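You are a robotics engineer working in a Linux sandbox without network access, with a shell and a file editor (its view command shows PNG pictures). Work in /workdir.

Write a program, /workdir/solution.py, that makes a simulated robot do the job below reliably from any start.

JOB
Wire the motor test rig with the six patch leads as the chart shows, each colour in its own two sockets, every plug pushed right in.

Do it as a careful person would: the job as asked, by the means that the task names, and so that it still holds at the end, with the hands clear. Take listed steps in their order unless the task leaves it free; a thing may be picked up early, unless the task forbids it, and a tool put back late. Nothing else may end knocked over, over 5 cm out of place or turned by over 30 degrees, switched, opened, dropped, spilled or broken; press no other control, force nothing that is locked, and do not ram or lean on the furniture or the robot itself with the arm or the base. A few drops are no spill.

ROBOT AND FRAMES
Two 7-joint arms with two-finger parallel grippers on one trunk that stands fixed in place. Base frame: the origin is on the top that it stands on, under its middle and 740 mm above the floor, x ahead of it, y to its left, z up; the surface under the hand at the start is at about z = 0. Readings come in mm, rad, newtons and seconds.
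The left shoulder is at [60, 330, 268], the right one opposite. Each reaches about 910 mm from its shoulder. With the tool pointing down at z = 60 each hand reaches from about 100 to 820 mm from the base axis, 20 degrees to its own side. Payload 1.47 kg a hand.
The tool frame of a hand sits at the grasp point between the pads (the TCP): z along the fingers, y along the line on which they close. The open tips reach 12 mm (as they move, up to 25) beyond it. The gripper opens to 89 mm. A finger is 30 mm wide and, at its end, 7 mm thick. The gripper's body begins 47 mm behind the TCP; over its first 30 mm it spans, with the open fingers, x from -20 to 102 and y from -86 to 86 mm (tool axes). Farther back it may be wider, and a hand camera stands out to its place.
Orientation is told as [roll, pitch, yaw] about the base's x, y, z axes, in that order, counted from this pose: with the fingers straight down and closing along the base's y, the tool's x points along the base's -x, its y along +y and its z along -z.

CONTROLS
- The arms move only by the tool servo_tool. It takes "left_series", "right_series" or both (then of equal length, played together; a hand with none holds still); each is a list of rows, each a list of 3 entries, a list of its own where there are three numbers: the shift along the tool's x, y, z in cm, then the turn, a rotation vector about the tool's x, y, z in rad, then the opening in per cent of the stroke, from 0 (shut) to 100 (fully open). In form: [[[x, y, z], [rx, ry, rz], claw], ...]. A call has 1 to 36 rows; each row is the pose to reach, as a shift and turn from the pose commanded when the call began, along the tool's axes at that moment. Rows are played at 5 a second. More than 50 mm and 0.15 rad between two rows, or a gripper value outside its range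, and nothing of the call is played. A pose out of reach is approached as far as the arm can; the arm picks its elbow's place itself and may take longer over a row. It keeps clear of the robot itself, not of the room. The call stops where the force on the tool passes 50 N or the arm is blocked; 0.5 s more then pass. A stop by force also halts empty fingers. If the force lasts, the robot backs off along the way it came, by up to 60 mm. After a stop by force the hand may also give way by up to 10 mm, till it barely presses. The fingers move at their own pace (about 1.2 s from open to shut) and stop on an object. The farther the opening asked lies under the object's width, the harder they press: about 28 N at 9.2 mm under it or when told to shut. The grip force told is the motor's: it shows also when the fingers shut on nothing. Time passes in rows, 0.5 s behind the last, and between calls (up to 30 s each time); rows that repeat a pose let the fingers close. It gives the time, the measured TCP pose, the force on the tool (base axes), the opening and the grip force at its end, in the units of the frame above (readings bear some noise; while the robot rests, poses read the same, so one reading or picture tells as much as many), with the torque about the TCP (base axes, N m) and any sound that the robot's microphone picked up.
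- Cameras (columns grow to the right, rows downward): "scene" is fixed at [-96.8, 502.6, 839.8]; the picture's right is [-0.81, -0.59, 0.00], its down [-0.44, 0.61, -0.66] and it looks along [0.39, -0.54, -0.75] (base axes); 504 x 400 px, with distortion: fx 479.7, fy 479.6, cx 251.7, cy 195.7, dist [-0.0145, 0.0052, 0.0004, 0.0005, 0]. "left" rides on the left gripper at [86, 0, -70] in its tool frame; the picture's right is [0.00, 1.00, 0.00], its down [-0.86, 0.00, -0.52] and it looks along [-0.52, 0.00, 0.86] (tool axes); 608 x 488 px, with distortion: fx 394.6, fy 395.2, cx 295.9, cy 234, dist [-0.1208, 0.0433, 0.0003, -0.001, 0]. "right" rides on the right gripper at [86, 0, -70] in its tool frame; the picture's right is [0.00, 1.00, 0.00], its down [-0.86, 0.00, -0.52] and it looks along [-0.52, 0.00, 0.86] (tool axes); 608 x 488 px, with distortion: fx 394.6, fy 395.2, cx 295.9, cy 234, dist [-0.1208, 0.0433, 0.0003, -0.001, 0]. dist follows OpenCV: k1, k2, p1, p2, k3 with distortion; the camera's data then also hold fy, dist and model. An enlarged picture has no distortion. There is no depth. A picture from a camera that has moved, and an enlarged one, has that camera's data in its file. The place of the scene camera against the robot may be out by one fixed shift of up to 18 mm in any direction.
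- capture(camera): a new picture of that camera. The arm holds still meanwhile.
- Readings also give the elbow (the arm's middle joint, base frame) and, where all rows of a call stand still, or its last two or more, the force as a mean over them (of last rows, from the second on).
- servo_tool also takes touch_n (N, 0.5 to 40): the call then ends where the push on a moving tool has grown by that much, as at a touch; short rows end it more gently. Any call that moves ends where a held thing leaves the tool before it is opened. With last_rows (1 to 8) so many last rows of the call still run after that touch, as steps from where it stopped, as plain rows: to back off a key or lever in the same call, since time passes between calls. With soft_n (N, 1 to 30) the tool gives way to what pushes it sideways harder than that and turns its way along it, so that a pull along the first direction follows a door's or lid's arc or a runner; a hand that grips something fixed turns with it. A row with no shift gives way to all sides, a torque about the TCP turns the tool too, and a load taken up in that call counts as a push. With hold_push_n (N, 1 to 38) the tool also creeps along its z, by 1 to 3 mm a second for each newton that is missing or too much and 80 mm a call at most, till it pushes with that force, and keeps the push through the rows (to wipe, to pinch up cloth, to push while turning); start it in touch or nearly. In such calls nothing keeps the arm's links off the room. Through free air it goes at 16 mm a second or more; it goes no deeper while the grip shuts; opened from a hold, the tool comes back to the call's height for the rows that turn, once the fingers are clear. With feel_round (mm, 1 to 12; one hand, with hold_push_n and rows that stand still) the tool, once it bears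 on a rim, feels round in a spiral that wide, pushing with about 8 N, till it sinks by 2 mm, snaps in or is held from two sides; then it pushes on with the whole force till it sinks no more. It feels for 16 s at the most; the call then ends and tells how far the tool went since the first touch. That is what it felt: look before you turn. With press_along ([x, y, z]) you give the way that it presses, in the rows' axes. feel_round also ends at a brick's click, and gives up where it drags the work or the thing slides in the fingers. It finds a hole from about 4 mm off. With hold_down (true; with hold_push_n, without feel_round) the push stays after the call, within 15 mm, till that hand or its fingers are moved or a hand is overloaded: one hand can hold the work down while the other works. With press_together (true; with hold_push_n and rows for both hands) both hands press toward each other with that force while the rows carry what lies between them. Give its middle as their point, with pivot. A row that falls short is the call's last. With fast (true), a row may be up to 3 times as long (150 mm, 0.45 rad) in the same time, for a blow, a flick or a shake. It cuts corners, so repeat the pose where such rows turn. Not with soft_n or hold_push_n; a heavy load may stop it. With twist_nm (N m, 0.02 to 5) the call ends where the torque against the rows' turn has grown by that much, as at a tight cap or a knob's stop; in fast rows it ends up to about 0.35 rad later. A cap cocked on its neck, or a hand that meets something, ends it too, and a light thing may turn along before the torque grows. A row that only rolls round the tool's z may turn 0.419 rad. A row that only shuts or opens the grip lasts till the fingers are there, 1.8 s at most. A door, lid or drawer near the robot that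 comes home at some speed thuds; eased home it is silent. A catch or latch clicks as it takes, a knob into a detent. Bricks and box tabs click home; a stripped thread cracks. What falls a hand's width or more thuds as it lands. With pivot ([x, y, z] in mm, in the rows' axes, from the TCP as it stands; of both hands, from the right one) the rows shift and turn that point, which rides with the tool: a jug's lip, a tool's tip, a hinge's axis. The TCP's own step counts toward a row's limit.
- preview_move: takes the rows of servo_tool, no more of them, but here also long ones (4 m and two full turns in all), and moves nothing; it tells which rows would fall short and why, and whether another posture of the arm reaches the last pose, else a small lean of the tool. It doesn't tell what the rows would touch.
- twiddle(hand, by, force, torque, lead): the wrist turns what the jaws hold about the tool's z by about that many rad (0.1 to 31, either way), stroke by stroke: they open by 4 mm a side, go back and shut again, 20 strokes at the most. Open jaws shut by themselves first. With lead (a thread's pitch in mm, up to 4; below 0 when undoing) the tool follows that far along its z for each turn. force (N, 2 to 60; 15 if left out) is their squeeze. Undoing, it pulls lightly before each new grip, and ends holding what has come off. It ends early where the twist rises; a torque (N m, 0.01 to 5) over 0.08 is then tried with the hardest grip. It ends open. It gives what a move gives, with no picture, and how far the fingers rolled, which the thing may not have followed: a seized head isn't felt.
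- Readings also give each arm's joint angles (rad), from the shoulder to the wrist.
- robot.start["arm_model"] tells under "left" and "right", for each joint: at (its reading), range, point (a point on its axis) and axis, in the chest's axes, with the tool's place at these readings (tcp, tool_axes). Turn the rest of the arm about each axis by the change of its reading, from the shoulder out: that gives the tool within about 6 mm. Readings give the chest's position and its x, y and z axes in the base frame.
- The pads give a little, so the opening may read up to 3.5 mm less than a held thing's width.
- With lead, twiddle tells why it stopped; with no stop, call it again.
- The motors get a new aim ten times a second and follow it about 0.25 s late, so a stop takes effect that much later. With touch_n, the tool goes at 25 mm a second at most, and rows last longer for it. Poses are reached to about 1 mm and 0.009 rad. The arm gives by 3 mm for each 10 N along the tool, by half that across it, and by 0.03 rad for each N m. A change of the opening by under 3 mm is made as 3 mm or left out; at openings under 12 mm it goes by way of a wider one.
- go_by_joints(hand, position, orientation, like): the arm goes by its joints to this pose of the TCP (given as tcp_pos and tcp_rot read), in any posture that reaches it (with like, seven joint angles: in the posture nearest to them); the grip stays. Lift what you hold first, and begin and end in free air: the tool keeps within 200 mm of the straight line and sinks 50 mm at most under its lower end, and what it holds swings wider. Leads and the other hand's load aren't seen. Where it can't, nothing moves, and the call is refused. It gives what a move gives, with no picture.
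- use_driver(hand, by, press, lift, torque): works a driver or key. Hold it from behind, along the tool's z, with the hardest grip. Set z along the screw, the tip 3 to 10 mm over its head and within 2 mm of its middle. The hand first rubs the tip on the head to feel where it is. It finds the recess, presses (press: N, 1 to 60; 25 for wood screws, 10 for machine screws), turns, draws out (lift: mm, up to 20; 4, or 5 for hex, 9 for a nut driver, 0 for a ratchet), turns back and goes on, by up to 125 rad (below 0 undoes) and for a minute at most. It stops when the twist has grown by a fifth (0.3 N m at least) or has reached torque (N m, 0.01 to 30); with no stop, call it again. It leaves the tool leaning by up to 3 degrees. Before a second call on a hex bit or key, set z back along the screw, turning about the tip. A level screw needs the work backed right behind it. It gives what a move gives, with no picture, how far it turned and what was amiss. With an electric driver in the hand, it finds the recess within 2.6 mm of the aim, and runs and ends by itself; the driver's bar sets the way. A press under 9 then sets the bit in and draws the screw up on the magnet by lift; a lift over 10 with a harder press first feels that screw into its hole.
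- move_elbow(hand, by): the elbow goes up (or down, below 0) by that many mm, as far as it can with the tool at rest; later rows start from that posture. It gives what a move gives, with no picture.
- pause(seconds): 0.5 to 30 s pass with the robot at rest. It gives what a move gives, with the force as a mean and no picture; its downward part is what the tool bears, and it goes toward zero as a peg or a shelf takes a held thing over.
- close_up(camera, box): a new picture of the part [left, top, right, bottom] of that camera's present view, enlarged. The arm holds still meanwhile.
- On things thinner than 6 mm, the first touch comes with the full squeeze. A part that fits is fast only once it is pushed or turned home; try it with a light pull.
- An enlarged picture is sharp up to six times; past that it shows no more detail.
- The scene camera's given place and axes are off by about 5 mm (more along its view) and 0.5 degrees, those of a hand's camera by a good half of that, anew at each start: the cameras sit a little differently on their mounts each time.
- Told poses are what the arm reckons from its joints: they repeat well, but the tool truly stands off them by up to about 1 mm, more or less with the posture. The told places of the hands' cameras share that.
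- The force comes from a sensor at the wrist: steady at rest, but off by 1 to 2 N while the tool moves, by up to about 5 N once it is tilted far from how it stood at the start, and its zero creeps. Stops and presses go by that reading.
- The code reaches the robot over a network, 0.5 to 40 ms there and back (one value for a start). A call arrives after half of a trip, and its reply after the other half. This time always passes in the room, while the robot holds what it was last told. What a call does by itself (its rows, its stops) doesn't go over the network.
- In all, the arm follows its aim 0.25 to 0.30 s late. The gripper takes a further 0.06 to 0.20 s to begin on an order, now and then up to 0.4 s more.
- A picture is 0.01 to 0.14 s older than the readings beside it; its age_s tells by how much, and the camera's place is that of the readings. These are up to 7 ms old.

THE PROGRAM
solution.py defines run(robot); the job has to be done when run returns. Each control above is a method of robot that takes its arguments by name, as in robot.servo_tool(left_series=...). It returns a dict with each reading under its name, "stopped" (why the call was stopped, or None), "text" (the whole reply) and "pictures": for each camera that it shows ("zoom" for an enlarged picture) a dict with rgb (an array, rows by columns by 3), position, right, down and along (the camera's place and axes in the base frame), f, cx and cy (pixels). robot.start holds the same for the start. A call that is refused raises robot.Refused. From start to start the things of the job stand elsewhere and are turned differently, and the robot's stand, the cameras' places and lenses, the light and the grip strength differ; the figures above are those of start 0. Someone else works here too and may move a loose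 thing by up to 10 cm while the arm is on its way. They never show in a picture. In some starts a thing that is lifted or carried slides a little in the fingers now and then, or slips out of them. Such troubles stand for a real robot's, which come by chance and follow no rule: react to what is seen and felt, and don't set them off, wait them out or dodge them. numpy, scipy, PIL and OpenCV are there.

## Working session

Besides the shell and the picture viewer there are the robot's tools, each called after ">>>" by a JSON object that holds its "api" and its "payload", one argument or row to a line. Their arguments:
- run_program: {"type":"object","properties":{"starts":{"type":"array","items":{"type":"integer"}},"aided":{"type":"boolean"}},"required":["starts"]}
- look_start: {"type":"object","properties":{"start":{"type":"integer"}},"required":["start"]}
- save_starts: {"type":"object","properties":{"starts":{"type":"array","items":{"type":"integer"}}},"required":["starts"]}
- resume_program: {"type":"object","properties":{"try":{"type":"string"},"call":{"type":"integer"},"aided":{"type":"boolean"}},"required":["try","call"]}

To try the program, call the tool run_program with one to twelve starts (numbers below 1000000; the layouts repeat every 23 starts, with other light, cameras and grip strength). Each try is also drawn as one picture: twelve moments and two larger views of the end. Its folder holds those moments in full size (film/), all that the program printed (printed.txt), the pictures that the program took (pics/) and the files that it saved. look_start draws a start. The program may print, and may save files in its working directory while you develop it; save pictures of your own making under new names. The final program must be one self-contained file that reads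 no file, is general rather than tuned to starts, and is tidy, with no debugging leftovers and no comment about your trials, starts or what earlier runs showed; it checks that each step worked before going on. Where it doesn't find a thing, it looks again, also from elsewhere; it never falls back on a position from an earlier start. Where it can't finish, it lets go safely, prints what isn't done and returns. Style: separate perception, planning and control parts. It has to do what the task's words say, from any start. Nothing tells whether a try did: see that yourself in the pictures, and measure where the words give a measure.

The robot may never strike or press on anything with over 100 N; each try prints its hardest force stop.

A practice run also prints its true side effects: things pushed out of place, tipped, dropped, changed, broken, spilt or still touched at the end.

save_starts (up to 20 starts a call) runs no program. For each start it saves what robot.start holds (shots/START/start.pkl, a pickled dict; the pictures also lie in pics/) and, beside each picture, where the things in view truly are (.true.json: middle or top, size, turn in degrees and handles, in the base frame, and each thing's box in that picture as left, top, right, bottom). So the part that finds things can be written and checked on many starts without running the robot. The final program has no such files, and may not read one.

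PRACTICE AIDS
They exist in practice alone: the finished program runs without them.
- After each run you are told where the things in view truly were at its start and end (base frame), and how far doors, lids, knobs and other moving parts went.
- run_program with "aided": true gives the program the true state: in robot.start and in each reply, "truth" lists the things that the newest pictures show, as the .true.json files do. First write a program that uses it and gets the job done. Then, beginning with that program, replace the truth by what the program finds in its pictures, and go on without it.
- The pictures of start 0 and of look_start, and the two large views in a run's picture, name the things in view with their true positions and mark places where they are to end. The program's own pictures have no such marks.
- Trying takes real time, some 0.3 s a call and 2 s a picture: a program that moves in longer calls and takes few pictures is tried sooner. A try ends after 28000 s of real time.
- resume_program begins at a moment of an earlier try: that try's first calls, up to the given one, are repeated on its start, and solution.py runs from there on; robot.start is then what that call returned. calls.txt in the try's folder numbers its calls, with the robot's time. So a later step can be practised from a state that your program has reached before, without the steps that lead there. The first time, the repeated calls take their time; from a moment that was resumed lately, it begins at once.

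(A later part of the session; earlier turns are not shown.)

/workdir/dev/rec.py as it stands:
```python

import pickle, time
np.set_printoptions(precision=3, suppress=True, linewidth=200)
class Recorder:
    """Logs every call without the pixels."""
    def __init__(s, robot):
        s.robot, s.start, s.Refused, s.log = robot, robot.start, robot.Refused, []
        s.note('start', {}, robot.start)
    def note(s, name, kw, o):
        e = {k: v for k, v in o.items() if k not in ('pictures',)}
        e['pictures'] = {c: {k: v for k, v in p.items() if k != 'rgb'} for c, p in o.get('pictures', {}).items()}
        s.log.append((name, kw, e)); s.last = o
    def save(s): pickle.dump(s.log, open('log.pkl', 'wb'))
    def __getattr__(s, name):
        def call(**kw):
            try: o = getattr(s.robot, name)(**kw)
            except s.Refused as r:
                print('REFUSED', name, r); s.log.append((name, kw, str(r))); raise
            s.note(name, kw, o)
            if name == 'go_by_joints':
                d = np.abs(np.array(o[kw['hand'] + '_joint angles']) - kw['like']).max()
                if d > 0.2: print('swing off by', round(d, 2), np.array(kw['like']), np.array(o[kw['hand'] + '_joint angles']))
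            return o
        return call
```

```bash
cd /workdir; sed -n 1,110p src/e_leads.py; cat src/e_tangle.py; cat src/b_view.py
```

```text
# ======================================================================
# Perception: finding the leads
# ======================================================================

COLOURS = ("red", "black", "white", "yellow", "blue", "green")
GREYS = ("black", "white")
SURE_SCORE = 0.55
LAMP_COLOUR = np.array([1.07, 1.0, 0.9], np.float32)


def disc(radius):
    return cv2.getStructuringElement(cv2.MORPH_ELLIPSE, (2 * max(1, int(round(radius))) + 1,) * 2)


def log_colours(rgb):
    return np.log(np.asarray(rgb, np.float32) / LAMP_COLOUR + 8.0)


def hue_likeness(log):
    """How much each pixel looks like each of the four coloured leads."""
    redness, blueness = log[..., 0] - log[..., 1], log[..., 2] - log[..., 1]
    return {"red": sigmoid((redness - 0.62) / 0.07),
            "yellow": (sigmoid((-blueness - 0.74) / 0.06) * sigmoid((0.3 - np.abs(redness - 0.18)) / 0.04)
                       * sigmoid((log[..., 0] - 4.2) / 0.1)),
            "blue": sigmoid((blueness - 0.46) / 0.035),
            "green": sigmoid((-redness - blueness - 0.5) / 0.08) * sigmoid((-redness - 0.2) / 0.05)}


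def lead_maps(view, px_per_mm):
    """For each colour, where a lead of it stands out from its ground, and where one could be at all."""
    log = log_colours(cv2.GaussianBlur(view.rgb, (0, 0), 0.8))
    salient = hue_likeness(log)
    plain = 1 - np.max(list(salient.values()), 0)
    shrink = min(1.0, 1.5 / px_per_mm)

    def ground(image, operation):
        small = cv2.resize(image, None, fx=shrink, fy=shrink, interpolation=cv2.INTER_AREA)
        return cv2.resize(cv2.morphologyEx(small, operation, disc(11 * px_per_mm * shrink)), image.shape[::-1])

    least, most = log.min(-1), log.max(-1)
    bright = np.percentile(most, 90)
    possible = {**salient, "black": plain * sigmoid((bright - 0.65 - most) / 0.1),
                "white": plain * sigmoid((least - bright + 0.95) / 0.1) * sigmoid((0.42 - (most - least)) / 0.04)}
    salient["black"] = possible["black"] * sigmoid((ground(most, cv2.MORPH_CLOSE) - most - 0.45) / 0.08)
    salient["white"] = possible["white"] * sigmoid((least - ground(least, cv2.MORPH_OPEN) - 0.17) / 0.04)
    return salient, possible


def cast(view, uv, rig, lift=0.0):
    """Where pixels' rays meet the table or what stands on it, all raised by `lift`; and whether that is an upright face."""
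    rays = view.rays(uv)
    eye, local = rig.to_local(view.position), rays @ rig.axes
    local = np.where(np.abs(local) < 1e-6, 1e-6, local)
    depth = np.where(local[..., 2] < 0, (lift - eye[2]) / local[..., 2], 1e4)
    upright = np.zeros(depth.shape, bool)
    for x0, x1, y0, y1, top in SURFACES:
        a, b = (np.array([x0, y0, -1.0]) - eye) / local, (np.array([x1, y1, top + lift]) - eye) / local
        entries = np.minimum(a, b)
        entry = entries.max(-1)
        hit = (entry < np.maximum(a, b).min(-1)) & (entry > 0) & (entry < depth)
        depth, upright = np.where(hit, entry, depth), np.where(hit, entries[..., 2] < entry, upright)
    return view.position + depth[..., None] * rays, upright


def ground_map(view, rig):
    """For each pixel, the point of the table or the rig that it shows, and whether that is on an upright face."""
    coarse = grid(np.arange(0, view.size[1], 4), np.arange(0, view.size[0], 4))[:, ::-1] + 1.5
    ground = np.column_stack(cast(view, coarse, rig)).astype(np.float32)
    return cv2.resize(ground.reshape(-(-view.size[1] // 4), -1, 4), tuple(view.size))


def blobs(view, salient, px_per_mm, most):
    """Pixel places of the strongest spots of about a plug's size."""
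    shrink = 1.0 / px_per_mm
    small = cv2.resize(salient, None, fx=shrink, fy=shrink, interpolation=cv2.INTER_AREA)
    inside, around = (cv2.filter2D(small, -1, ring_kernel(*radii, 1.0)) for radii in ((-1, 5.5), (19, 25)))
    thick = cv2.GaussianBlur(np.clip(inside - 0.55, 0, None), (0, 0), 3.5) * np.clip(1 - 2.0 * around, 0, 1)
    rows, columns = np.nonzero((thick == cv2.dilate(thick, disc(7))) & (thick > 0.035))
    order = np.argsort(-thick[rows, columns])[:most]
    return (np.c_[columns, rows][order] + 0.5) / shrink - 0.5


def plug_frames():
    """Frames spread over all the ways that a plug can lie."""
    frames = []
    for tilt in np.radians([0, 22, 45, 62, 77, 90, 108, 130, 155, 180]):
        for azimuth in np.linspace(0, 2 * np.pi, max(1, int(round(22 * np.sin(tilt)))), endpoint=False):
            pin, side = np.sin(tilt) * level(azimuth) - np.cos(tilt) * UP, level(azimuth + np.pi / 2)
            boots = turn(np.arange(14)[:, None] * np.pi / 7 * pin) @ side
            frames += [np.c_[boot, np.cross(pin, boot), pin] for boot in boots]
    return np.array(frames)


PLUG_FRAMES = plug_frames()


def fit_plug(views, possible, middles, tries):
    """The best fitting plug whose body's middle is near one of the places given."""
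    fitter = PlugFitter(views, possible, middles[0])
    frames = np.tile(PLUG_FRAMES, (len(middles), 1, 1))
    origins = np.repeat(middles, len(PLUG_FRAMES), 0) - BODY_MIDDLE * frames[:, :, 2]
    return fitter.best_twin(fitter.best_twin(fitter.best_of(origins, frames, 1.8, tries)))


def find_plugs(view, room, colours):
    """The plugs that one view shows, roughly placed."""
    rig = room.rig
    scale = view.px_per_mm(cast(view, view.size / 2, rig)[0])

# ======================================================================
# Perception: what lies round a plug, and which lead lies on which
# ======================================================================

def cable_maps(view, px_per_mm):
    """For each colour, where a lead surely is: shadows and sunlit bench are left out."""
    salient = lead_maps(view, px_per_mm)[0]
    log = log_colours(cv2.GaussianBlur(view.rgb, (0, 0), 0.8))
    most, least = log.max(-1), log.min(-1)
    dark = sigmoid((np.percentile(most, 70) - 0.85 - most) / 0.08) * sigmoid((0.34 - (most - least)) / 0.03)
    black = cv2.morphologyEx(salient["black"] * dark, cv2.MORPH_CLOSE, disc(1.0 * px_per_mm))
    return {**salient, "black": black, "white": salient["white"] * sigmoid((0.28 - (most - least)) / 0.02)}


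def behind_plug(eye, points, plug, margin):
    """Whether each point's line of sight meets the plug, and whether it does so before the point."""
    local, eye = (points - plug.origin) @ plug.frame, (eye - plug.origin) @ plug.frame
    rays = unit(local - eye)
    meets = (_passes_cylinder(local, rays, 2, BODY_RADIUS + margin, BODY_TOP - margin, BODY_FOOT + margin)
             | _passes_cylinder(local, rays, 2, PIN_RADIUS + margin, BODY_FOOT, PIN_TIP + margin)
             | _passes_cylinder(local, rays, 0, 3.0 + margin, 0.0, BOOT_END))
    return meets, meets & (((local - BODY_MIDDLE * UP) * rays).sum(-1) > 0)


class Clutter:
    """The leads round a place as a map of heights, from two or more views. A plug that is named is left out,
    and so are black and white on the rig's panels, which are printed in them."""

    CELL, REACH = 1.25, 45.0

    def __init__(self, views, rig, place, colour, plug=None):
        self.low = place[:2] - self.REACH
        ticks = np.arange(0, 2 * self.REACH, self.CELL)
        columns = self.low + grid(ticks, ticks)
        ground = rig.height(columns)
        levels = np.arange(max(ground.min(), place[2] - 45) + CABLE_RADIUS, place[2] + 32, 1.5)
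        points = lifted(np.repeat(columns[:, None], len(levels), 1), levels)
        printed = within(BOARD, rig.to_local(lifted(columns, 0)), 4)
        filled = {c: (levels > ground[:, None] + 1.0) & ~(printed[:, None] & (c in GREYS)) for c in COLOURS}
        for i, view in enumerate(views):
            scale = view.px_per_mm(place)
            uv = view.project(points) + (scale * plug.slides[i] if plug else 0)
            meets, hidden = behind_plug(view.position, points, plug, 1.0) if plug else np.zeros(2, bool)
            for c, image in cable_maps(view, scale).items():
                image = cv2.dilate(cv2.erode(image, disc(0.7 * scale)), disc((1.3 if i else 0.7) * scale))
                there = (sample(image, uv) > 0.5) & view.contains(uv) & ~(meets if c in (colour, *GREYS) else hidden)
                filled[c] &= there | (hidden & (i > 0))
        self.points = {c: points[filled[c]] for c in COLOURS}
        if plug:
            filled[colour] &= np.linalg.norm(points - plug.boot_end - 2 * plug.boot, axis=-1) > 8
        self.tops = (np.any(list(filled.values()), 0) * levels).max(1).reshape(len(ticks), -1).astype(np.float32)

    def heights(self, points, margin):
        """The height of the highest lead within `margin` of each point; zero where there is none."""
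        tops = np.pad(cv2.dilate(self.tops, disc(margin / self.CELL)) if margin else self.tops, 1)
        cells = np.clip(np.round((points[..., :2] - self.low) / self.CELL).astype(int) + 1, 0, len(tops) - 1)
        return tops[cells[..., 0], cells[..., 1]]


def crossing_leads(view, room, colours):
    """The pairs of colours (upper, lower) where a view shows one lead cutting across another."""
    shrink = 2.0 / view.px_per_mm(cast(view, view.size / 2, room.rig)[0])

    def small(image):
        return cv2.resize(image, None, fx=shrink, fy=shrink, interpolation=cv2.INTER_AREA)

    ground, maps = small(ground_map(view, room.rig)), cable_maps(view, 2.0 / shrink)
    local = room.rig.to_local(ground[..., :3])
    bench = ~within(TRAY, local) & (local[..., 1] > SIDE_WALL_Y) & (room.chart.distance(ground[..., :3]) > 5)
    plain = bench & (ground[..., 3] < 0.1) & ~within(BOARD, local, 4)
    masks = {c: ndimage.binary_opening((small(maps[c]) > 0.5) & (plain if c in GREYS else bench), disc(1)) for c in colours}
    pairs = set()
    for lower, mask in masks.items():
        bridged = np.zeros(mask.shape, bool)
        for way in level(np.arange(12) * np.pi / 12)[:, :2]:
            for gap in (6, 10, 16):
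                steps = [np.round(sign * (gap + more) * way).astype(int) for sign in (1, -1) for more in (0, 4, 8)]
                bridged |= np.all([np.roll(mask, step, (0, 1)) for step in steps], 0)
        pairs |= {(upper, lower) for upper in masks if upper != lower and (bridged & masks[upper]).sum() > 12}
    return pairs

# ======================================================================
# Perception: pictures
# ======================================================================

def told_place(picture):
    axes = np.column_stack([picture["right"], picture["down"], picture["along"]])
    return np.asarray(picture["position"], float), Rotation.from_matrix(axes).as_matrix()


class View:
    """A picture with its camera; `place` is the camera's position and axes where they are known better than told."""

    def __init__(self, picture, place=None):
        self.rgb = picture["rgb"]
        self.size = np.array(self.rgb.shape[1::-1])
        self.focal = np.array([picture["f"], picture.get("fy", picture["f"])])
        self.centre = np.array([picture["cx"], picture["cy"]])
        self.dist = picture.get("dist")
        self.position, self.axes = place or told_place(picture)

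    def moved(self, spin, shift):
        """The view as if its camera had been moved, along with what it shows."""
        view = copy.copy(self)
        view.position, view.axes = spin @ self.position + shift, spin @ self.axes
        return view

    def _distort(self, xy):
        if self.dist is None:
            return xy
        k1, k2, p1, p2, k3 = self.dist
        x, y = xy[..., 0], xy[..., 1]
        r2 = np.minimum(x * x + y * y, 2.0)
        gain = 1 + r2 * (k1 + r2 * (k2 + r2 * k3))
        return np.stack([x * gain + 2 * p1 * x * y + p2 * (r2 + 2 * x * x),
                         y * gain + p1 * (r2 + 2 * y * y) + 2 * p2 * x * y], -1)

    def project(self, points):
        local = (np.asarray(points, float) - self.position) @ self.axes
        return self._distort(local[..., :2] / np.maximum(local[..., 2:], 1.0)) * self.focal + self.centre

    def rays(self, uv):
        seen = (np.asarray(uv, float) - self.centre) / self.focal
        xy = seen.copy()
        for _ in range(0 if self.dist is None else 8):
            xy += seen - self._distort(xy)
        return unit(lifted(xy, 1.0) @ self.axes.T)

    def on_plane(self, uv, z):
        rays = self.rays(uv)
        return self.position + rays * ((z - self.position[2]) / rays[..., 2])[..., None]

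    def contains(self, uv, margin=0.0):
        return np.all((uv >= margin) & (uv <= self.size - 1 - margin), -1)

    def px_per_mm(self, point):
        return self.focal[0] / ((np.asarray(point) - self.position) @ self.axes[:, 2])
```

```bash
cd /workdir; ls; wc -l src/*.py; cat dev/mk.sh; ls runs | tail -15
```

```text
__pycache__
dev
pics
runs
shots
solution.py
src
src_onehand
src_v1
src_v2
src_v3
src_v4
start0
view
   135 src/a_head.py
    51 src/a_station.py
    58 src/b_view.py
   137 src/c_rig.py
   264 src/d_plug.py
   207 src/e_leads.py
    81 src/e_tangle.py
    56 src/e_zhang.py
    82 src/f_chart.py
   219 src/g_arm.py
   113 src/h_moves.py
   194 src/i_grasp.py
   219 src/j_carry.py
   259 src/j_pair.py
   133 src/k_control.py
   131 src/l_cell.py
   141 src/m_lookout.py
   238 src/n_handwork.py
   436 src/o_job.py
  3154 total
#!/bin/bash
cd /workdir; cat src/*.py dev/rec.py "$@" > solution.py; python3 -m py_compile solution.py && echo built
037_start44
037_start45
037_start46
038_start47
038_start49
038_start50
038_start51
038_start55
038_start56
038_start57
038_start60
038_start61
038_start62
038_start64
038_start66
```

```bash
cd /workdir; cat src/o_job.py
```

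```text
# ======================================================================
# The job
# ======================================================================

STANDING_SCORE = 0.45
MOST_STEPS, MOST_TRIES, MOST_AIRS, MOST_PRESSES, MOST_CHECKS = 400, 14, 14, 5, 3
HANGING_LOOKS = ((0.0, 80), (0.7, 60), (-0.5, 80), (0.3, 45), (-0.2, 70))  # from how far aside, and from how far down on
PREFERRED_ORDER = ("red", "blue", "green", "yellow", "black", "white")


class Seat:
    """A plug in a socket, and what is known of it."""

    def __init__(self, plug):
        self.plug = plug
        self.home = self.stuck = False
        self.presses = 0
        self.checks_left = MOST_CHECKS  # none once it has been found home since a lead was last moved


class Lift:
    """A way to take a lead by or near a plug, and to hold it up at the corner `top` of the carry's line."""

    def __init__(self, carry, top, plug, hold, opening, on_cable=False):
        self.carry, self.top, self.plug, self.hold, self.opening, self.on_cable = carry, top, plug, hold, opening, on_cable
        self.cost = carry.cost


class Job:
    """Knows what is in the sockets and in the hands, and chooses each next step by that."""

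    def __init__(self, cell, wiring):
        self.cell, self.wiring = cell, wiring
        self.arms, self.work, self.lookout = cell.arms, Handwork(cell), Lookout(cell)
        self.seats = {}
        self.errand, self.airs = None, 0  # the lead in the hands, and how many steps have been taken with it
        self.tries = dict.fromkeys(COLOURS, 0)
        self.tried_grasps = {colour: [] for colour in COLOURS}  # (plug, pose) since a plug of that colour last went in
        self.faults = {name: [] for name in SOCKETS}  # the boot headings with which a plug didn't go home
        self.undoing = []  # the sockets whose plugs are to come out and be laid down

    @property
    def plugs(self):
        return {name: seat.plug for name, seat in self.seats.items()}

    def colour_of(self, name):
        return next(colour for colour, names in self.wiring.items() if name in names)

    def partner_of(self, name):
        return next(other for other in self.wiring[self.colour_of(name)] if other != name)

    # ---- picking a lead up

    def next_colour(self, fresh):
        """Of the leads that are still loose: one that lies on the rig, else one that lies uppermost."""
        lookout = self.lookout

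        def rank(colour):
            return (4 * sum(lower == colour and upper in fresh for upper, lower in lookout.crossings)
                    + 3 * (2 - sum(plug.score > SURE_SCORE for plug in lookout.plugs[colour]))
                    - 12 * within(BOARD, self.cell.rig.to_local(lookout.hints[colour])).any()
                    - 3 * sum(len(self.faults[name]) for name in self.wiring[colour])
                    + 1.5 * self.tries[colour] + 0.5 * PREFERRED_ORDER.index(colour))

        likeliest = lookout.hints[min(fresh, key=rank)]
        group = [c for c in fresh if cKDTree(likeliest).query(lookout.hints[c])[0].min() < 230]
        lookout.search({c: [] for c in group}, 125.0)
        if not any(plug.score > SURE_SCORE for c in group for plug in lookout.plugs[c]):
            lookout.search({c: [] for c in group}, np.inf)
        return min(group, key=rank)

    def best_hand(self, place, plan):
        """The cheaper of the carries that `plan` makes for each hand; the second hand is asked only if need be."""
        best = None
        for penalty, hand in zip((0.0, 0.5), self.cell.hands_for(place)):
            if best is None or best.cost > GOOD_COST - 1:
                if carry := plan(self.cell.room_for(hand), hand):
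                    carry.cost += penalty
                    best = cheapest([best, carry])
        return best

    def with_failures(self, plug, poses, costs):
        """The costs of grasps at a plug, raised for those like one that has been tried, even if that has shifted it."""
        tip = FINGER_END * UP[None]
        for before, pose in self.tried_grasps[self.errand.colour]:
            if np.linalg.norm(before.origin - plug.origin) < 50:
                spin = plug.frame @ before.frame.T
                pose = moved_poses(pose, spin, plug.origin - spin @ before.origin)
                apart = np.linalg.norm(carried(poses, tip)[:, 0] - carried(pose, tip), axis=1)
                costs = costs + 3.0 * np.exp(-(apart / 9) ** 2) * (frames_of(poses)[:, :, 1] @ frames_of(pose)[:, 1]) ** 4
        return costs

    def lift_by_plug(self, plug, clutter, far_end):
        rolled, roll = rolled_down(plug)
        poses, costs = plug_grasps(self.cell.room, rolled, clutter, self.errand.others + self.lookout.others(plug))
        debug("grasps", costs[:3], round(np.degrees(roll)))
        if len(poses) == 0:
            return None
        costs = self.with_failures(plug, poses, costs) + 4.0 * roll ** 2
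        carry = self.best_hand(plug.origin, lambda room, hand: plan_lift(room, hand, self.errand, rolled, poses, costs, far_end))
        return carry and Lift(carry, -4, plug, Hold.of_plug(rolled.seen_from(carry.route[0])), OPENING)

    def lift_by_pinch(self, plug, clutter, far_end):
        room, others, options = self.cell.room, self.errand.others + self.lookout.others(plug), []
        for place, way, width, cost in pinch_places(clutter, self.errand.colour, plug):
            poses, costs = pinches(room, clutter, plug, others, place, way, width)
            if len(poses):
                options.append((place, width, poses, self.with_failures(plug, poses, costs) + cost))
        for place, width, poses, costs in sorted(options, key=lambda option: option[3].min())[:7]:
            if carry := self.best_hand(place, lambda room, hand: plan_pinch(room, hand, place, poses, costs, far_end)):
                on_cable = width == 2 * CABLE_RADIUS
                anchor = place + 20 * unit(place - plug.origin) if on_cable else plug.boot_end + 15 * plug.boot
                widths = PLUG_WIDTHS if width > BODY_RADIUS else CABLE_WIDTHS
                hold = Hold(*in_tool(carry.route[:1], np.array([place, anchor]))[0], widths)
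                return Lift(carry, -1, plug, hold, pinch_opening(width), on_cable)
        return None

    def begin(self, colour):
        self.tries[colour] += 1
        self.airs = 0
        for seat in self.seats.values():
            seat.checks_left = MOST_CHECKS
        self.errand = Errand(self.cell.rig, colour, self.wiring[colour], self.plugs, self.faults)

    def grasp(self, lift):
        colour, hand, pose = self.errand.colour, lift.carry.hand, lift.carry.route[0]
        debug("lift", colour, hand, "plug" if lift.hold.plug else "cable" if lift.on_cable else "pinch", round(lift.cost, 1), pose)
        self.tried_grasps[colour].append((lift.plug, pose))
        self.work.come_above(lift.carry, lift.opening, 40.0)
        drift = np.zeros(3) if lift.on_cable else self.work.drift(hand, colour, lift.plug)
        self.work.take(hand, shifted(pose, drift), lift.hold)
        self.lookout.forget(colour)

    def pick_up(self, colour):
        """Takes a loose lead by a plug, or else by its cable, and holds it up."""
        self.begin(colour)
        seen, measured, best = self.lookout.plugs[colour], [], None
        for rough in sorted(seen, key=lambda p: plug_grasps(self.cell.room, rolled_down(p)[0], None, [])[1].min(initial=5.0)):
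            try:
                plug, clutter = self.lookout.measure(colour, rough)
            except Setback:
                continue
            if plug.score > 0.3:
                measured.append((plug, clutter, next((p for p in seen if p is not rough), None)))
            if plug.score > SURE_SCORE - 0.05:
                best = cheapest([best, self.lift_by_plug(*measured[-1])])
            if best and best.cost < GOOD_COST - 1:
                break
        if best is None or best.cost > GOOD_COST:
            best = cheapest([best] + [self.lift_by_pinch(*sight) for sight in measured])
        if best is None:
            raise Setback(f"no way to take the {colour} lead")
        self.grasp(best)
        self.work.carry({best.carry.hand: best.carry.part(0, best.top)})

    def pull_out(self, name):
        """Takes a plug out of its socket again; if its partner is in none, the whole lead is held up by it."""
        colour, seat, partner = self.colour_of(name), self.seats[name], self.plugs.get(self.partner_of(name))
        self.begin(colour)
        if partner is None:
            self.lookout.hints[colour] = seat.plug.origin[None]
            self.lookout.search({colour: [seat.plug]}, 150.0)
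        plug, clutter = self.lookout.measure_standing(colour, self.cell.rig.sockets[name])
        if plug.score < STANDING_SCORE:
            self.press_home(name)
            raise Setback(f"the {colour} plug in {name} can't be made out")
        if partner:
            self.errand.serve_both(name)
        lift = self.lift_by_plug(plug, clutter, None if partner else next(iter(self.lookout.plugs[colour]), None))
        if lift is None:
            raise Setback(f"no way to take the {colour} plug out again")
        self.seats[name] = Seat(seat.plug)
        self.grasp(lift)
        del self.seats[name]
        if name in self.undoing:
            self.airs = MOST_AIRS
        self.work.carry({lift.carry.hand: lift.carry.part(0, 1 if partner else lift.top)})

    # ---- with a lead in the hands

    def carry_on(self, hand, corners):
        """Takes a hand with its lead along some corners, with the other arm out of the way."""
        self.cell.park(other_hand(hand))
        carry = cheapest(carries_on(self.cell.room, hand, self.arms.poses[hand], Line(corners)))
        if carry:
            self.work.carry({hand: carry.route[1:]})
        return carry is not None

    def hold_up(self, hand):
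        """Brings a hand upright to where it holds a lead up: along a line, or else in another posture."""
        work, room, top = self.work, self.cell.room, top_place(hand)
        place = work.place(hand)
        if np.linalg.norm(place - top) < 20 and np.linalg.norm(lean_and_twist(self.arms.poses[hand])[0]) < 0.05:
            return
        work.mind_lead(place, 60.0)
        if not self.carry_on(hand, [(place, 0, 1, 0), (aloft(place), 0.3, 0.5, 0), (top, 1, 0, 0)]):
            room.lead = None
            poses = pose_with(work.holds[hand].point, top, UPRIGHT[::3, 3:])
            joints = room.kinematics[hand].postures(poses, room.joints[hand])[0]
            self.cell.go_to_best(hand, joints, posture_costs(room, hand, joints) + 0.2 * joints[:, 6] ** 2)
            self.arms.wait(1.5)

    def catch_far_end(self, holder):
        """Holds the lead up with one hand, and takes the plug that hangs below with the other."""
        work, colour, hold = self.work, self.errand.colour, self.work.holds[holder]
        aside, least = HANGING_LOOKS[hold.looks]
        hold.looks += 1
        self.hold_up(holder)
        work.mind_lead(carried(self.arms.poses[holder], hold.anchor[None])[0], 75.0)
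        plug, cable = self.lookout.measure_hanging(colour, holder, hold.anchor, least, aside)
        plan = plan_catch(self.cell.room, holder, self.arms.poses[holder], self.errand, plug, cable)
        if plan is None:
            hold.looks += 1
            raise Setback(f"no way to take the hanging {colour} plug")
        offer, catch = plan
        debug("catch", round(catch.cost, 1), catch.route[0], "slant", round(np.degrees(np.arccos(np.clip(catch.held.pin[2], -1, 1)))), catch.held.boot)
        work.carry({holder: offer.route[1:]})
        work.mind_lead(offer.line.points[-1] + HANG * UP, 30.0)
        work.catch(catch, colour)
        hold.looks = 0

    def bring_in(self):
        """With both hands on a lead: brings it to the rig and sets one plug in, or else leaves it to one hand."""
        work, holds = self.work, self.work.holds
        weaker, surer = sorted(holds, key=lambda hand: -holds[hand].misses if holds[hand].plug else -np.inf)
        helds = {hand: hold.plug for hand, hold in holds.items()}
        fit = holds[weaker].plug and holds[weaker].misses < MOST_MISSES and not holds[surer].misses
        cost, descent = fit and plan_descent(self.cell.room, self.arms.poses, helds, self.errand, surer) or (np.inf, None)
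        if cost < GOOD_COST + 1.5 + 1.0 * self.airs:
            work.carry({hand: carry.part(0, STEPS[-1]) for hand, carry in descent.items()})
            self.set_in(surer, helds[surer], descent[surer].route[-1][5])
            return
        plug = helds[surer].carried_to(self.arms.poses[surer])
        if release := plan_release(self.cell.room, weaker, self.arms.poses[weaker], work.place(weaker), plug):
            work.carry({weaker: release.route[1:]})
        work.let_go(weaker)

    def set_in(self, hand, held, yaw):
        name, socket = self.errand.names[hand], self.errand.sockets[hand]
        boot = heading(frames_of(np.r_[0, 0, 0, upright_angles(held.pin, yaw)]) @ held.boot)
        try:
            self.work.set_in(hand, held, socket, yaw)
        except Setback:
            if self.work.holds[hand].misses == MOST_MISSES:
                self.note_fault(name, boot)
            raise
        self.seats[name] = Seat(seated_plug(socket, boot))
        self.tried_grasps[self.errand.colour].clear()
        debug("IN", self.errand.colour, name)

    def set_second_in(self, hand):
        """Shows the plug to the other hand, whose plug is in its socket, and sets it in."""
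        hold, partner = self.work.holds[hand], self.plugs[self.partner_of(self.errand.names[hand])]
        self.cell.park(other_hand(hand))
        finish = hold.misses < MOST_MISSES and plan_finish(self.cell.room, hand, self.arms.poses[hand], hold.plug, self.errand, partner)
        if not finish:
            self.put_down()
            return
        self.work.carry({hand: finish.part(0, 2)})
        held, angles = self.work.inspect(hand, self.errand.colour), finish.route[-1][3:]
        self.work.carry({hand: pose_with(held.tip, self.errand.sockets[hand] + 30 * UP, angles)[None]})
        self.set_in(hand, held, angles[2])

    def put_down(self):
        """Gives up on the lead in the hands. It is laid on a rack, or beside its socket if one plug is in."""
        *others, hand = self.work.holds
        for other in others:
            self.work.let_go(other)
        rig, colour, place = self.cell.rig, self.errand.colour, self.work.place(hand)
        partner = next((self.plugs[name] for name in self.wiring[colour] if name in self.seats), None)
        racks = [rig.to_base([[35 + x, y, RACK_Z], [35 - x, y, RACK_Z]]) for y in (304, -304) for x in (60, -60)]
        try:
            if partner:
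                nearer = 25 * level(heading(partner.origin - place))
                self.arms.move(hand, shifted(self.arms.poses[hand], nearer), 10.0, touch_n=8.0)
            else:
                self.work.mind_lead(place, 60.0)
                any(self.carry_on(hand, lay_corners(place, *ends)) for ends in racks[::int(side_of(hand))])
        finally:
            self.lookout.hints[colour] = self.work.place(hand)[None]
            self.work.withdraw(hand)

    def go_on_in_the_air(self):
        hand, hold = next(iter(self.work.holds.items()))
        partner = self.partner_of(self.errand.names[hand])
        self.airs += 1
        if self.airs > MOST_AIRS or hold.looks >= len(HANGING_LOOKS) or hold.misses >= 2 * MOST_MISSES:
            self.put_down()
        elif len(self.work.holds) == 2:
            self.bring_in()
        elif partner not in self.seats:
            self.catch_far_end(hand)
        elif self.seats[partner].presses == 0:
            self.press_home(partner)
        else:
            self.set_second_in(hand)

    # ---- with the plugs in their sockets

    def note_fault(self, name, boot):
        """A plug didn't go home, as when a cable lies under it. It is to be tried at another heading; every second time
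        before its partner, with the cable held up; and every fourth time before the leads that run close by."""
        self.faults[name].append(boot)
        if len(self.faults[name]) % 2 == 0:
            self.undoing = [name]
        if len(self.faults[name]) % 4 == 0:
            self.undoing.append(self.partner_of(name))
            for names in self.wiring.values():
                if set(names) <= set(self.seats):
                    course = cable_course(*(self.plugs[other] for other in names))
                    if np.linalg.norm(course - self.cell.rig.sockets[name], axis=1).min() < 45:
                        self.undoing += names

    def give_up_on(self, name):
        seat = self.seats[name]
        seat.home, seat.stuck = False, True
        self.note_fault(name, heading(seat.plug.boot))
        raise Setback(f"the {self.colour_of(name)} plug is not home in {name}")

    def press_on(self, name):
        """Presses on a plug with a free hand, and tells whether it is then as low as it should be."""
        top = self.cell.rig.sockets[name] + SEATED_TOP * UP
        others = [plug for other, plug in self.plugs.items() if other != name]
        if self.work.holds:
            touch = plan_touch(self.cell.room, other_hand(next(iter(self.work.holds))), top, others)
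        else:
            touch = self.best_hand(top, lambda room, hand: plan_touch(room, hand, top, others))
        if touch is None or (self.work.holds and touch.cost > GOOD_COST):
            raise Setback(f"no way to press the plug in {name}")
        proud = self.work.press(touch)
        if proud < NO_PLUG:
            del self.seats[name]
            self.lookout.hints[self.colour_of(name)] = top[None]
            raise Setback(f"there is no plug in {name}")
        return proud < HOME_SLACK

    def press_home(self, name):
        seat = self.seats[name]
        seat.presses += 1
        seat.stuck |= seat.presses > MOST_PRESSES
        if not self.press_on(name):
            self.give_up_on(name)
        seat.home, seat.stuck = True, False
        seat.checks_left = MOST_CHECKS if self.work.holds else 0
        debug("SEATED", name, sum(seat.home for seat in self.seats.values()))

    def check(self, name):
        """Presses a plug once more, as a cable may have tugged at it since. If it seems proud, a cable may just lie
        across its top: a look tells."""
        seat = self.seats[name]
        seat.checks_left -= 1
        if not self.press_on(name):
            plug, _ = self.lookout.measure_standing(self.colour_of(name), self.cell.rig.sockets[name])
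            if plug.score > STANDING_SCORE and plug.origin[2] - PANEL_Z - BODY_FOOT > 1.3:
                self.give_up_on(name)
        seat.checks_left = 0

    # ---- step by step

    def step(self):
        """Does the next thing; tells whether there was any left to do."""
        self.cell.room.lead = None
        hopeful = [colour for colour in self.wiring if self.tries[colour] < MOST_TRIES]
        seats = {name: seat for name, seat in self.seats.items() if self.colour_of(name) in hopeful}
        self.undoing = [name for name in self.undoing if name in seats]
        if self.work.holds:
            self.go_on_in_the_air()
        elif self.undoing:
            self.pull_out(self.undoing[0])
        elif lone := [name for name in seats if self.partner_of(name) not in seats]:
            self.pull_out(lone[0])
        elif unpressed := [name for name, seat in self.seats.items() if not seat.home and not seat.stuck]:
            self.press_home(unpressed[0])
        elif stuck := [name for name, seat in seats.items() if seat.stuck]:
            self.pull_out(stuck[0])
        elif fresh := [colour for colour in hopeful if not set(self.wiring[colour]) & set(seats)]:
            self.pick_up(self.next_colour(fresh))
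        elif unchecked := [name for name, seat in self.seats.items() if seat.home and seat.checks_left]:
            self.check(min(unchecked, key=lambda name: self.cell.rig.sockets[name][1]))
        else:
            return False
        return True

    def recover(self):
        """After a setback: notes what the hands have lost, slackens the cable, and lifts the empty hands clear."""
        for hand in self.work.slipped():
            self.lookout.hints[self.errand.colour] = self.work.place(hand)[None]
            del self.work.holds[hand]
        with contextlib.suppress(Setback):
            self.work.slacken()
        for hand in set(HANDS) - self.cell.parked - set(self.work.holds):
            with contextlib.suppress(Setback):
                self.work.withdraw(hand)

    def wire(self):
        for _ in range(MOST_STEPS):
            try:
                if not self.step():
                    return
            except Setback as setback:
                print("Setback:", setback)
                self.recover()

    def finish(self):
        """Lets go of what is still held, takes both hands away, and says what isn't done."""
        with contextlib.suppress(Setback):
            if self.work.holds:
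                self.put_down()
        self.cell.room.lead = None
        self.cell.park_both()
        undone = [f"{colour} in {name}" for colour, names in self.wiring.items() for name in names
                  if name not in self.seats or not self.seats[name].home]
        print("Not plugged in: " + ", ".join(undone) if undone else "All six leads are plugged in as the chart shows.")


def set_up(robot):
    """Finds the rig, calibrates the arms by it and reads the chart; None if that doesn't work in a few goes."""
    arms = Arms(robot)
    for _ in range(3):
        try:
            cell = Cell(arms)
            cell.calibrate()
            return Job(cell, cell.read_wiring())
        except Setback as setback:
            print("Setback:", setback)
    return None


def run(robot):
    job = set_up(robot)
    if job is None:
        print("Nothing is plugged in: the rig or its chart can't be made out.")
        return
    job.wire()
    job.finish()
```

```bash
cd /workdir; cat src/n_handwork.py
```

```text
# ======================================================================
# Control: taking, setting in and pressing home
# ======================================================================

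SEATED_TOP = BODY_FOOT - BODY_TOP
PLUG_WIDTHS, CABLE_WIDTHS = (10.0, 13.6), (0.9, 7.5)
HOME_SLACK, NO_PLUG = 0.8, -2.5  # how far above a seated top the pressing fingers may stop
MOST_MISSES = 3
TAUT_FORCE = 9.0
STEEPEST_PITCH = np.radians(63.0)
LODGING_FORCES = (7.0, 9.0, 11.0, 12.0, 12.0)  # enough for the pin's spring to catch, so that the cable can't lift it out
PRESS_FORCES = (7.0, 12.0, 16.0, 19.0, 21.0, 23.0, 25.0, 27.0, 29.0, 30.0, 30.0, 30.0)


class Hold:
    """What a hand has of a lead, in the tool's axes: the point held, about where the cable falls from, and the plug."""

    def __init__(self, point, anchor, widths, plug=None):
        self.point, self.anchor, self.widths, self.plug = point, anchor, widths, plug
        self.misses = self.looks = 0

    @classmethod
    def of_plug(cls, plug):
        return cls(plug.origin, plug.boot_end + 15 * plug.boot, PLUG_WIDTHS, plug)


class Handwork:
    def __init__(self, cell):
        self.cell, self.arms = cell, cell.arms
        self.holds = {}

    def place(self, hand):
        """Where the point is that a hand holds."""
        return carried(self.arms.poses[hand], self.holds[hand].point[None])[0]

    def slipped(self):
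        """The hands that have lost what they held."""
        return [hand for hand, hold in self.holds.items() if self.arms.openings[hand] < hold.widths[0]]

    def strained(self):
        """The hands that are pulled hard by what they hold."""
        return [hand for hand in self.holds if np.linalg.norm(self.arms.forces[hand]) > TAUT_FORCE]

    def slacken(self):
        """Gives way to a taut cable. The hold that does so isn't to be relied on any more."""
        for hand in self.strained()[:1]:
            self.holds[hand].misses += MOST_MISSES
            self.arms.move(hand, shifted(self.arms.poses[hand], 18 * unit(self.arms.forces[hand])), 10.0)

    def mind_lead(self, top, radius):
        """Keeps the other arm clear of a lead that hangs from a point."""
        self.cell.room.lead = (top, top - (HANG + 15) * UP, radius)

    def lower(self, hand, goal, touch, step=1.5):
        """Goes slowly toward a pose until it is there or touches; returns how far above it the hand stopped."""
        self.arms.move(hand, goal, step, touch_n=touch)
        return self.arms.poses[hand][2] - goal[2]

    def come_to_entry(self, carry, opening):
        if not self.cell.go(carry.hand, carry.entry):
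            raise Setback(f"the {carry.hand} arm has no way to the plug")
        if abs(self.arms.claws[carry.hand] * STROKE / 100 - opening) > 0.5:
            self.arms.set_opening(carry.hand, opening)

    def come_above(self, carry, opening, height):
        if other_hand(carry.hand) not in self.holds:
            self.cell.park(other_hand(carry.hand))
        self.come_to_entry(carry, opening)
        self.arms.reach_through(carry.hand, [raised(carry.route[0], height)], 20.0)

    def drift(self, hand, colour, plug):
        """Looks from above the grasp whether the plug is still there, and returns how far off it seems."""
        if not in_picture(self.arms.poses[hand][None], plug.middle[None]).all():
            return np.zeros(3)
        view = self.arms.enlarged(hand, plug.middle, 30.0)
        fitter = PlugFitter([view], [lead_maps(view, view.px_per_mm(plug.middle))[1][colour]], plug.middle)
        seen = fitter.refine(plug.origin, plug.frame, near_pose(plug, 1.5, 0.01))
        debug("drift", seen.middle - plug.middle, plug=seen, views=[view], rig=self.cell.rig)
        if fitter.colour_share(seen.origin[None], seen.frame[None])[0] < 0.3:
            raise Setback(f"the {colour} plug is no longer where it was")
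        return (seen.middle - plug.middle) * (seen.score > 0.5)

    def shut(self, hand, hold):
        """Shuts the fingers, and checks that what they hold is of the right width."""
        self.arms.set_opening(hand, 0.0)
        debug("shut", self.arms.openings[hand])
        if not hold.widths[0] < self.arms.openings[hand] < hold.widths[1]:
            raise Setback(f"the fingers shut to {self.arms.openings[hand]:.1f} mm")
        self.holds[hand] = hold

    def take(self, hand, pose, hold):
        allowed = 4.0 if hold.plug else 6.0
        if self.lower(hand, raised(pose, 5.0), 8.0, 5.0) > 3 or self.lower(hand, raised(pose, -0.6), 3.5, 1.0) > allowed:
            raise Setback(f"something stops the fingers {self.arms.poses[hand][2] - pose[2]:.0f} mm too high")
        self.shut(hand, hold)

    def catch(self, catch, colour):
        """Takes a plug that hangs in the air, after a closer look on the way in."""
        hand, grasp, views = catch.hand, catch.route[0], []
        plug = catch.held.carried_to(grasp)
        self.come_to_entry(catch, AIR_OPENING)
        try:
            for distance in (ENTRY_RISE, 50.0):
                self.arms.reach_through(hand, [drawn_back(grasp, distance)], 20.0)
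                views.append(self.arms.enlarged(hand, plug.middle, 40.0))
            fitter = PlugFitter(views, [lead_maps(view, view.px_per_mm(plug.middle))[1][colour] for view in views], plug.middle)
            origins = plug.origin + grid(*[np.arange(-8, 9, 2)] * 2) @ views[-1].axes[:, :2].T
            seen = fitter.best_of(origins, np.tile(plug.frame, (len(origins), 1, 1)), 1.5, 3, near_pose(plug, 2.0, 0.04))
            debug("nearer", (seen.middle - plug.middle) @ frames_of(grasp), round(np.degrees(np.linalg.norm(turn_between(plug.frame, seen.frame)))), plug=seen, views=views, rig=self.cell.rig)
            if seen.score < 0.35:
                raise Setback(f"the {colour} plug doesn't hang where it should")
            spin = seen.frame @ plug.frame.T
            grasp = moved_poses(grasp, spin, seen.origin - spin @ plug.origin)
            self.arms.reach_through(hand, [drawn_back(grasp, 40.0), grasp, grasp], 10.0)
            self.shut(hand, Hold.of_plug(seen.seen_from(self.arms.poses[hand])))
        except Setback:
            self.arms.set_opening(hand, AIR_OPENING)
            self.arms.move(hand, drawn_back(grasp, ENTRY_RISE), 20.0)
            raise

    def carry(self, ways):
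        """Takes one hand or both through some poses, as long as they keep hold and the cable stays slack."""
        for first in range(0, max(map(len, ways.values())), 7):
            for hand, poses in ways.items():
                if not arm_can_follow(cleared_for(self.cell.room, hand), hand, poses[first:first + 7], -15.0):
                    raise Setback(f"the {hand} arm has no room to go on")
            self.arms.reach_together({hand: poses[first:first + 7] for hand, poses in ways.items()}, 25.0)
            if self.slipped():
                raise Setback("the lead slipped out of the fingers")
            if self.strained():
                raise Setback("the cable has come taut")

    def let_go(self, hand):
        """Drops one end of a lead that the other hand holds too, and draws back."""
        del self.holds[hand]
        self.arms.set_opening(hand, 50.0)
        self.arms.wait(1.0)
        self.arms.move(hand, drawn_back(self.arms.poses[hand], 70.0), 20.0)

    def inspect(self, hand, colour):
        """How the plug now sits in the fingers: the other hand looks from the side."""
        cell, other, held = self.cell, other_hand(hand), self.holds[hand].plug
        cost, showing = plan_showing(cell.room, hand, self.arms.poses[hand], held) or (np.inf, None)
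        if cost > 10.0:
            debug("inspect none", cost)
            return held
        self.carry({hand: showing[None]})
        pose = self.arms.poses[hand]
        cell.go_to_best(other, *side_look_choices(cell.room, other, held, pose))
        view = self.arms.enlarged(other, held.carried_to(pose).origin + 6 * held.carried_to(pose).pin, 36.0)
        cell.park(other)
        seen = HeldPlugFitter(view, colour, pose).fit(held)
        debug("inspect", round(cost, 1), (seen.tip - held.tip) @ np.c_[np.cross([0, 1, 0], held.pin), held.pin], plug=seen.carried_to(pose), views=[view], rig=self.cell.rig, dump=(colour, held, pose, seen))
        return seen if seen.score > 0.35 else held

    def set_in(self, hand, held, socket, yaw):
        """Lowers the pin into the socket as far as it goes easily and the fingers allow, and lets go."""
        angles = upright_angles(held.pin, yaw)
        if angles[1] > STEEPEST_PITCH + 0.2:
            self.holds[hand].misses += MOST_MISSES
            raise Setback("the plug has turned too far in the fingers")
        angles[1] = min(angles[1], STEEPEST_PITCH)
        mouth = pose_with(held.tip, socket, angles)
        goal = raised(mouth, -min(14.5, carried(mouth, HAND_POINTS)[:, 2].min() - PANEL_Z - 0.3))

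        def depth():
            return mouth[2] - self.arms.poses[hand][2]

        self.arms.reach_through(hand, [raised(mouth, 12.0), raised(mouth, 3.0)])
        unloaded = self.arms.forces[hand]
        self.lower(hand, goal, 6.0)
        debug("depth", round(depth(), 1), "of", round(mouth[2] - goal[2], 1))
        if depth() < 4.0:
            self.arms.follow(hand, [self.arms.poses[hand]] * 3, hold_push_n=10.0, feel_round=4.0,
                             press_along=(-UP @ frames_of(mouth)).tolist())
            debug("feel", round(depth(), 1), (self.arms.poses[hand] - mouth)[:2], self.arms.forces[hand] - unloaded)
        self.bear_down(hand, (5.0, 7.0, 8.0, 8.0), unloaded, mouth[2] - 7.0)
        if depth() > 6.0:
            self.bear_down(hand, LODGING_FORCES, unloaded, goal[2] + 0.7)
        self.ease_off(hand, unloaded)
        debug("stood", round(depth(), 1))
        if depth() < 6.0 or self.arms.openings[hand] < PLUG_WIDTHS[0]:
            self.holds[hand].misses += 1
            self.arms.move(hand, raised(mouth, 28.0), 10.0)
            raise Setback("the pin didn't go into the socket")
        del self.holds[hand]
        self.arms.set_opening(hand, OPENING + 2)
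        self.lift_off(hand, (10.0, 35.0, ENTRY_RISE))

    def lift_off(self, hand, heights):
        """Raises an empty hand; it need not keep exactly to its way."""
        with contextlib.suppress(Setback):
            self.arms.reach_through(hand, [raised(self.arms.poses[hand], height) for height in heights])

    def bear_down(self, hand, forces, unloaded, floor):
        """Pushes down with each force in turn until the hand is below a height, and returns the height reached."""
        for force in forces:
            if self.arms.poses[hand][2] <= floor or self.arms.push(hand, force, unloaded)["stopped"]:
                break
        return self.arms.poses[hand][2]

    def ease_off(self, hand, unloaded):
        for _ in range(4):
            if np.linalg.norm(self.arms.forces[hand] - unloaded) > 2.5:
                self.arms.push(hand, 0.0, unloaded)

    def press(self, touch):
        """Pushes on the top of the plug in a socket with the shut fingers, and returns how far it then stands proud."""
        hand, top = touch.hand, touch.route[0]
        self.come_above(touch, 0.0, 17.0)
        unloaded = self.arms.forces[hand]
        self.lower(hand, raised(top, -4.0), 4.0)
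        proud = self.bear_down(hand, PRESS_FORCES, unloaded, top[2] + HOME_SLACK) - top[2]
        self.ease_off(hand, unloaded)
        if proud < HOME_SLACK:
            proud = self.bear_down(hand, (10.0, 16.0), unloaded, top[2] + NO_PLUG) - top[2]
            self.ease_off(hand, unloaded)
        debug("press", round(proud, 1))
        self.lift_off(hand, (15.0, ENTRY_RISE))
        return proud

    def withdraw(self, hand):
        """Sets down whatever the hand holds, and lifts it clear with the fingers wide enough to keep hold of nothing."""
        def height():
            return self.cell.room.furniture_distance(carried(self.arms.poses[hand], HAND_POINTS)).min()

        self.holds.pop(hand, None)
        if self.arms.claws[hand] == 0 and self.arms.openings[hand] > 1.0:
            self.arms.move(hand, raised(self.arms.poses[hand], -max(height() - 8, 0)), 5.0, touch_n=5.0)
        if height() < ENTRY_RISE - 20:
            self.arms.set_opening(hand, OPENING + 2)
            tips = carried(self.arms.poses[hand], HAND_POINTS[HAND_POINTS[:, 2] > 15])
            above = raised(self.arms.poses[hand], max((self.cell.rig.height(tips, 25.0) + 3 - tips[:, 2]).max(), 3))
            self.arms.move(hand, above, 10.0)
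            self.arms.set_opening(hand, 44.0)
            self.arms.move(hand, raised(above, ENTRY_RISE - height()), 20.0)
        self.arms.set_opening(hand, OPENING)
```

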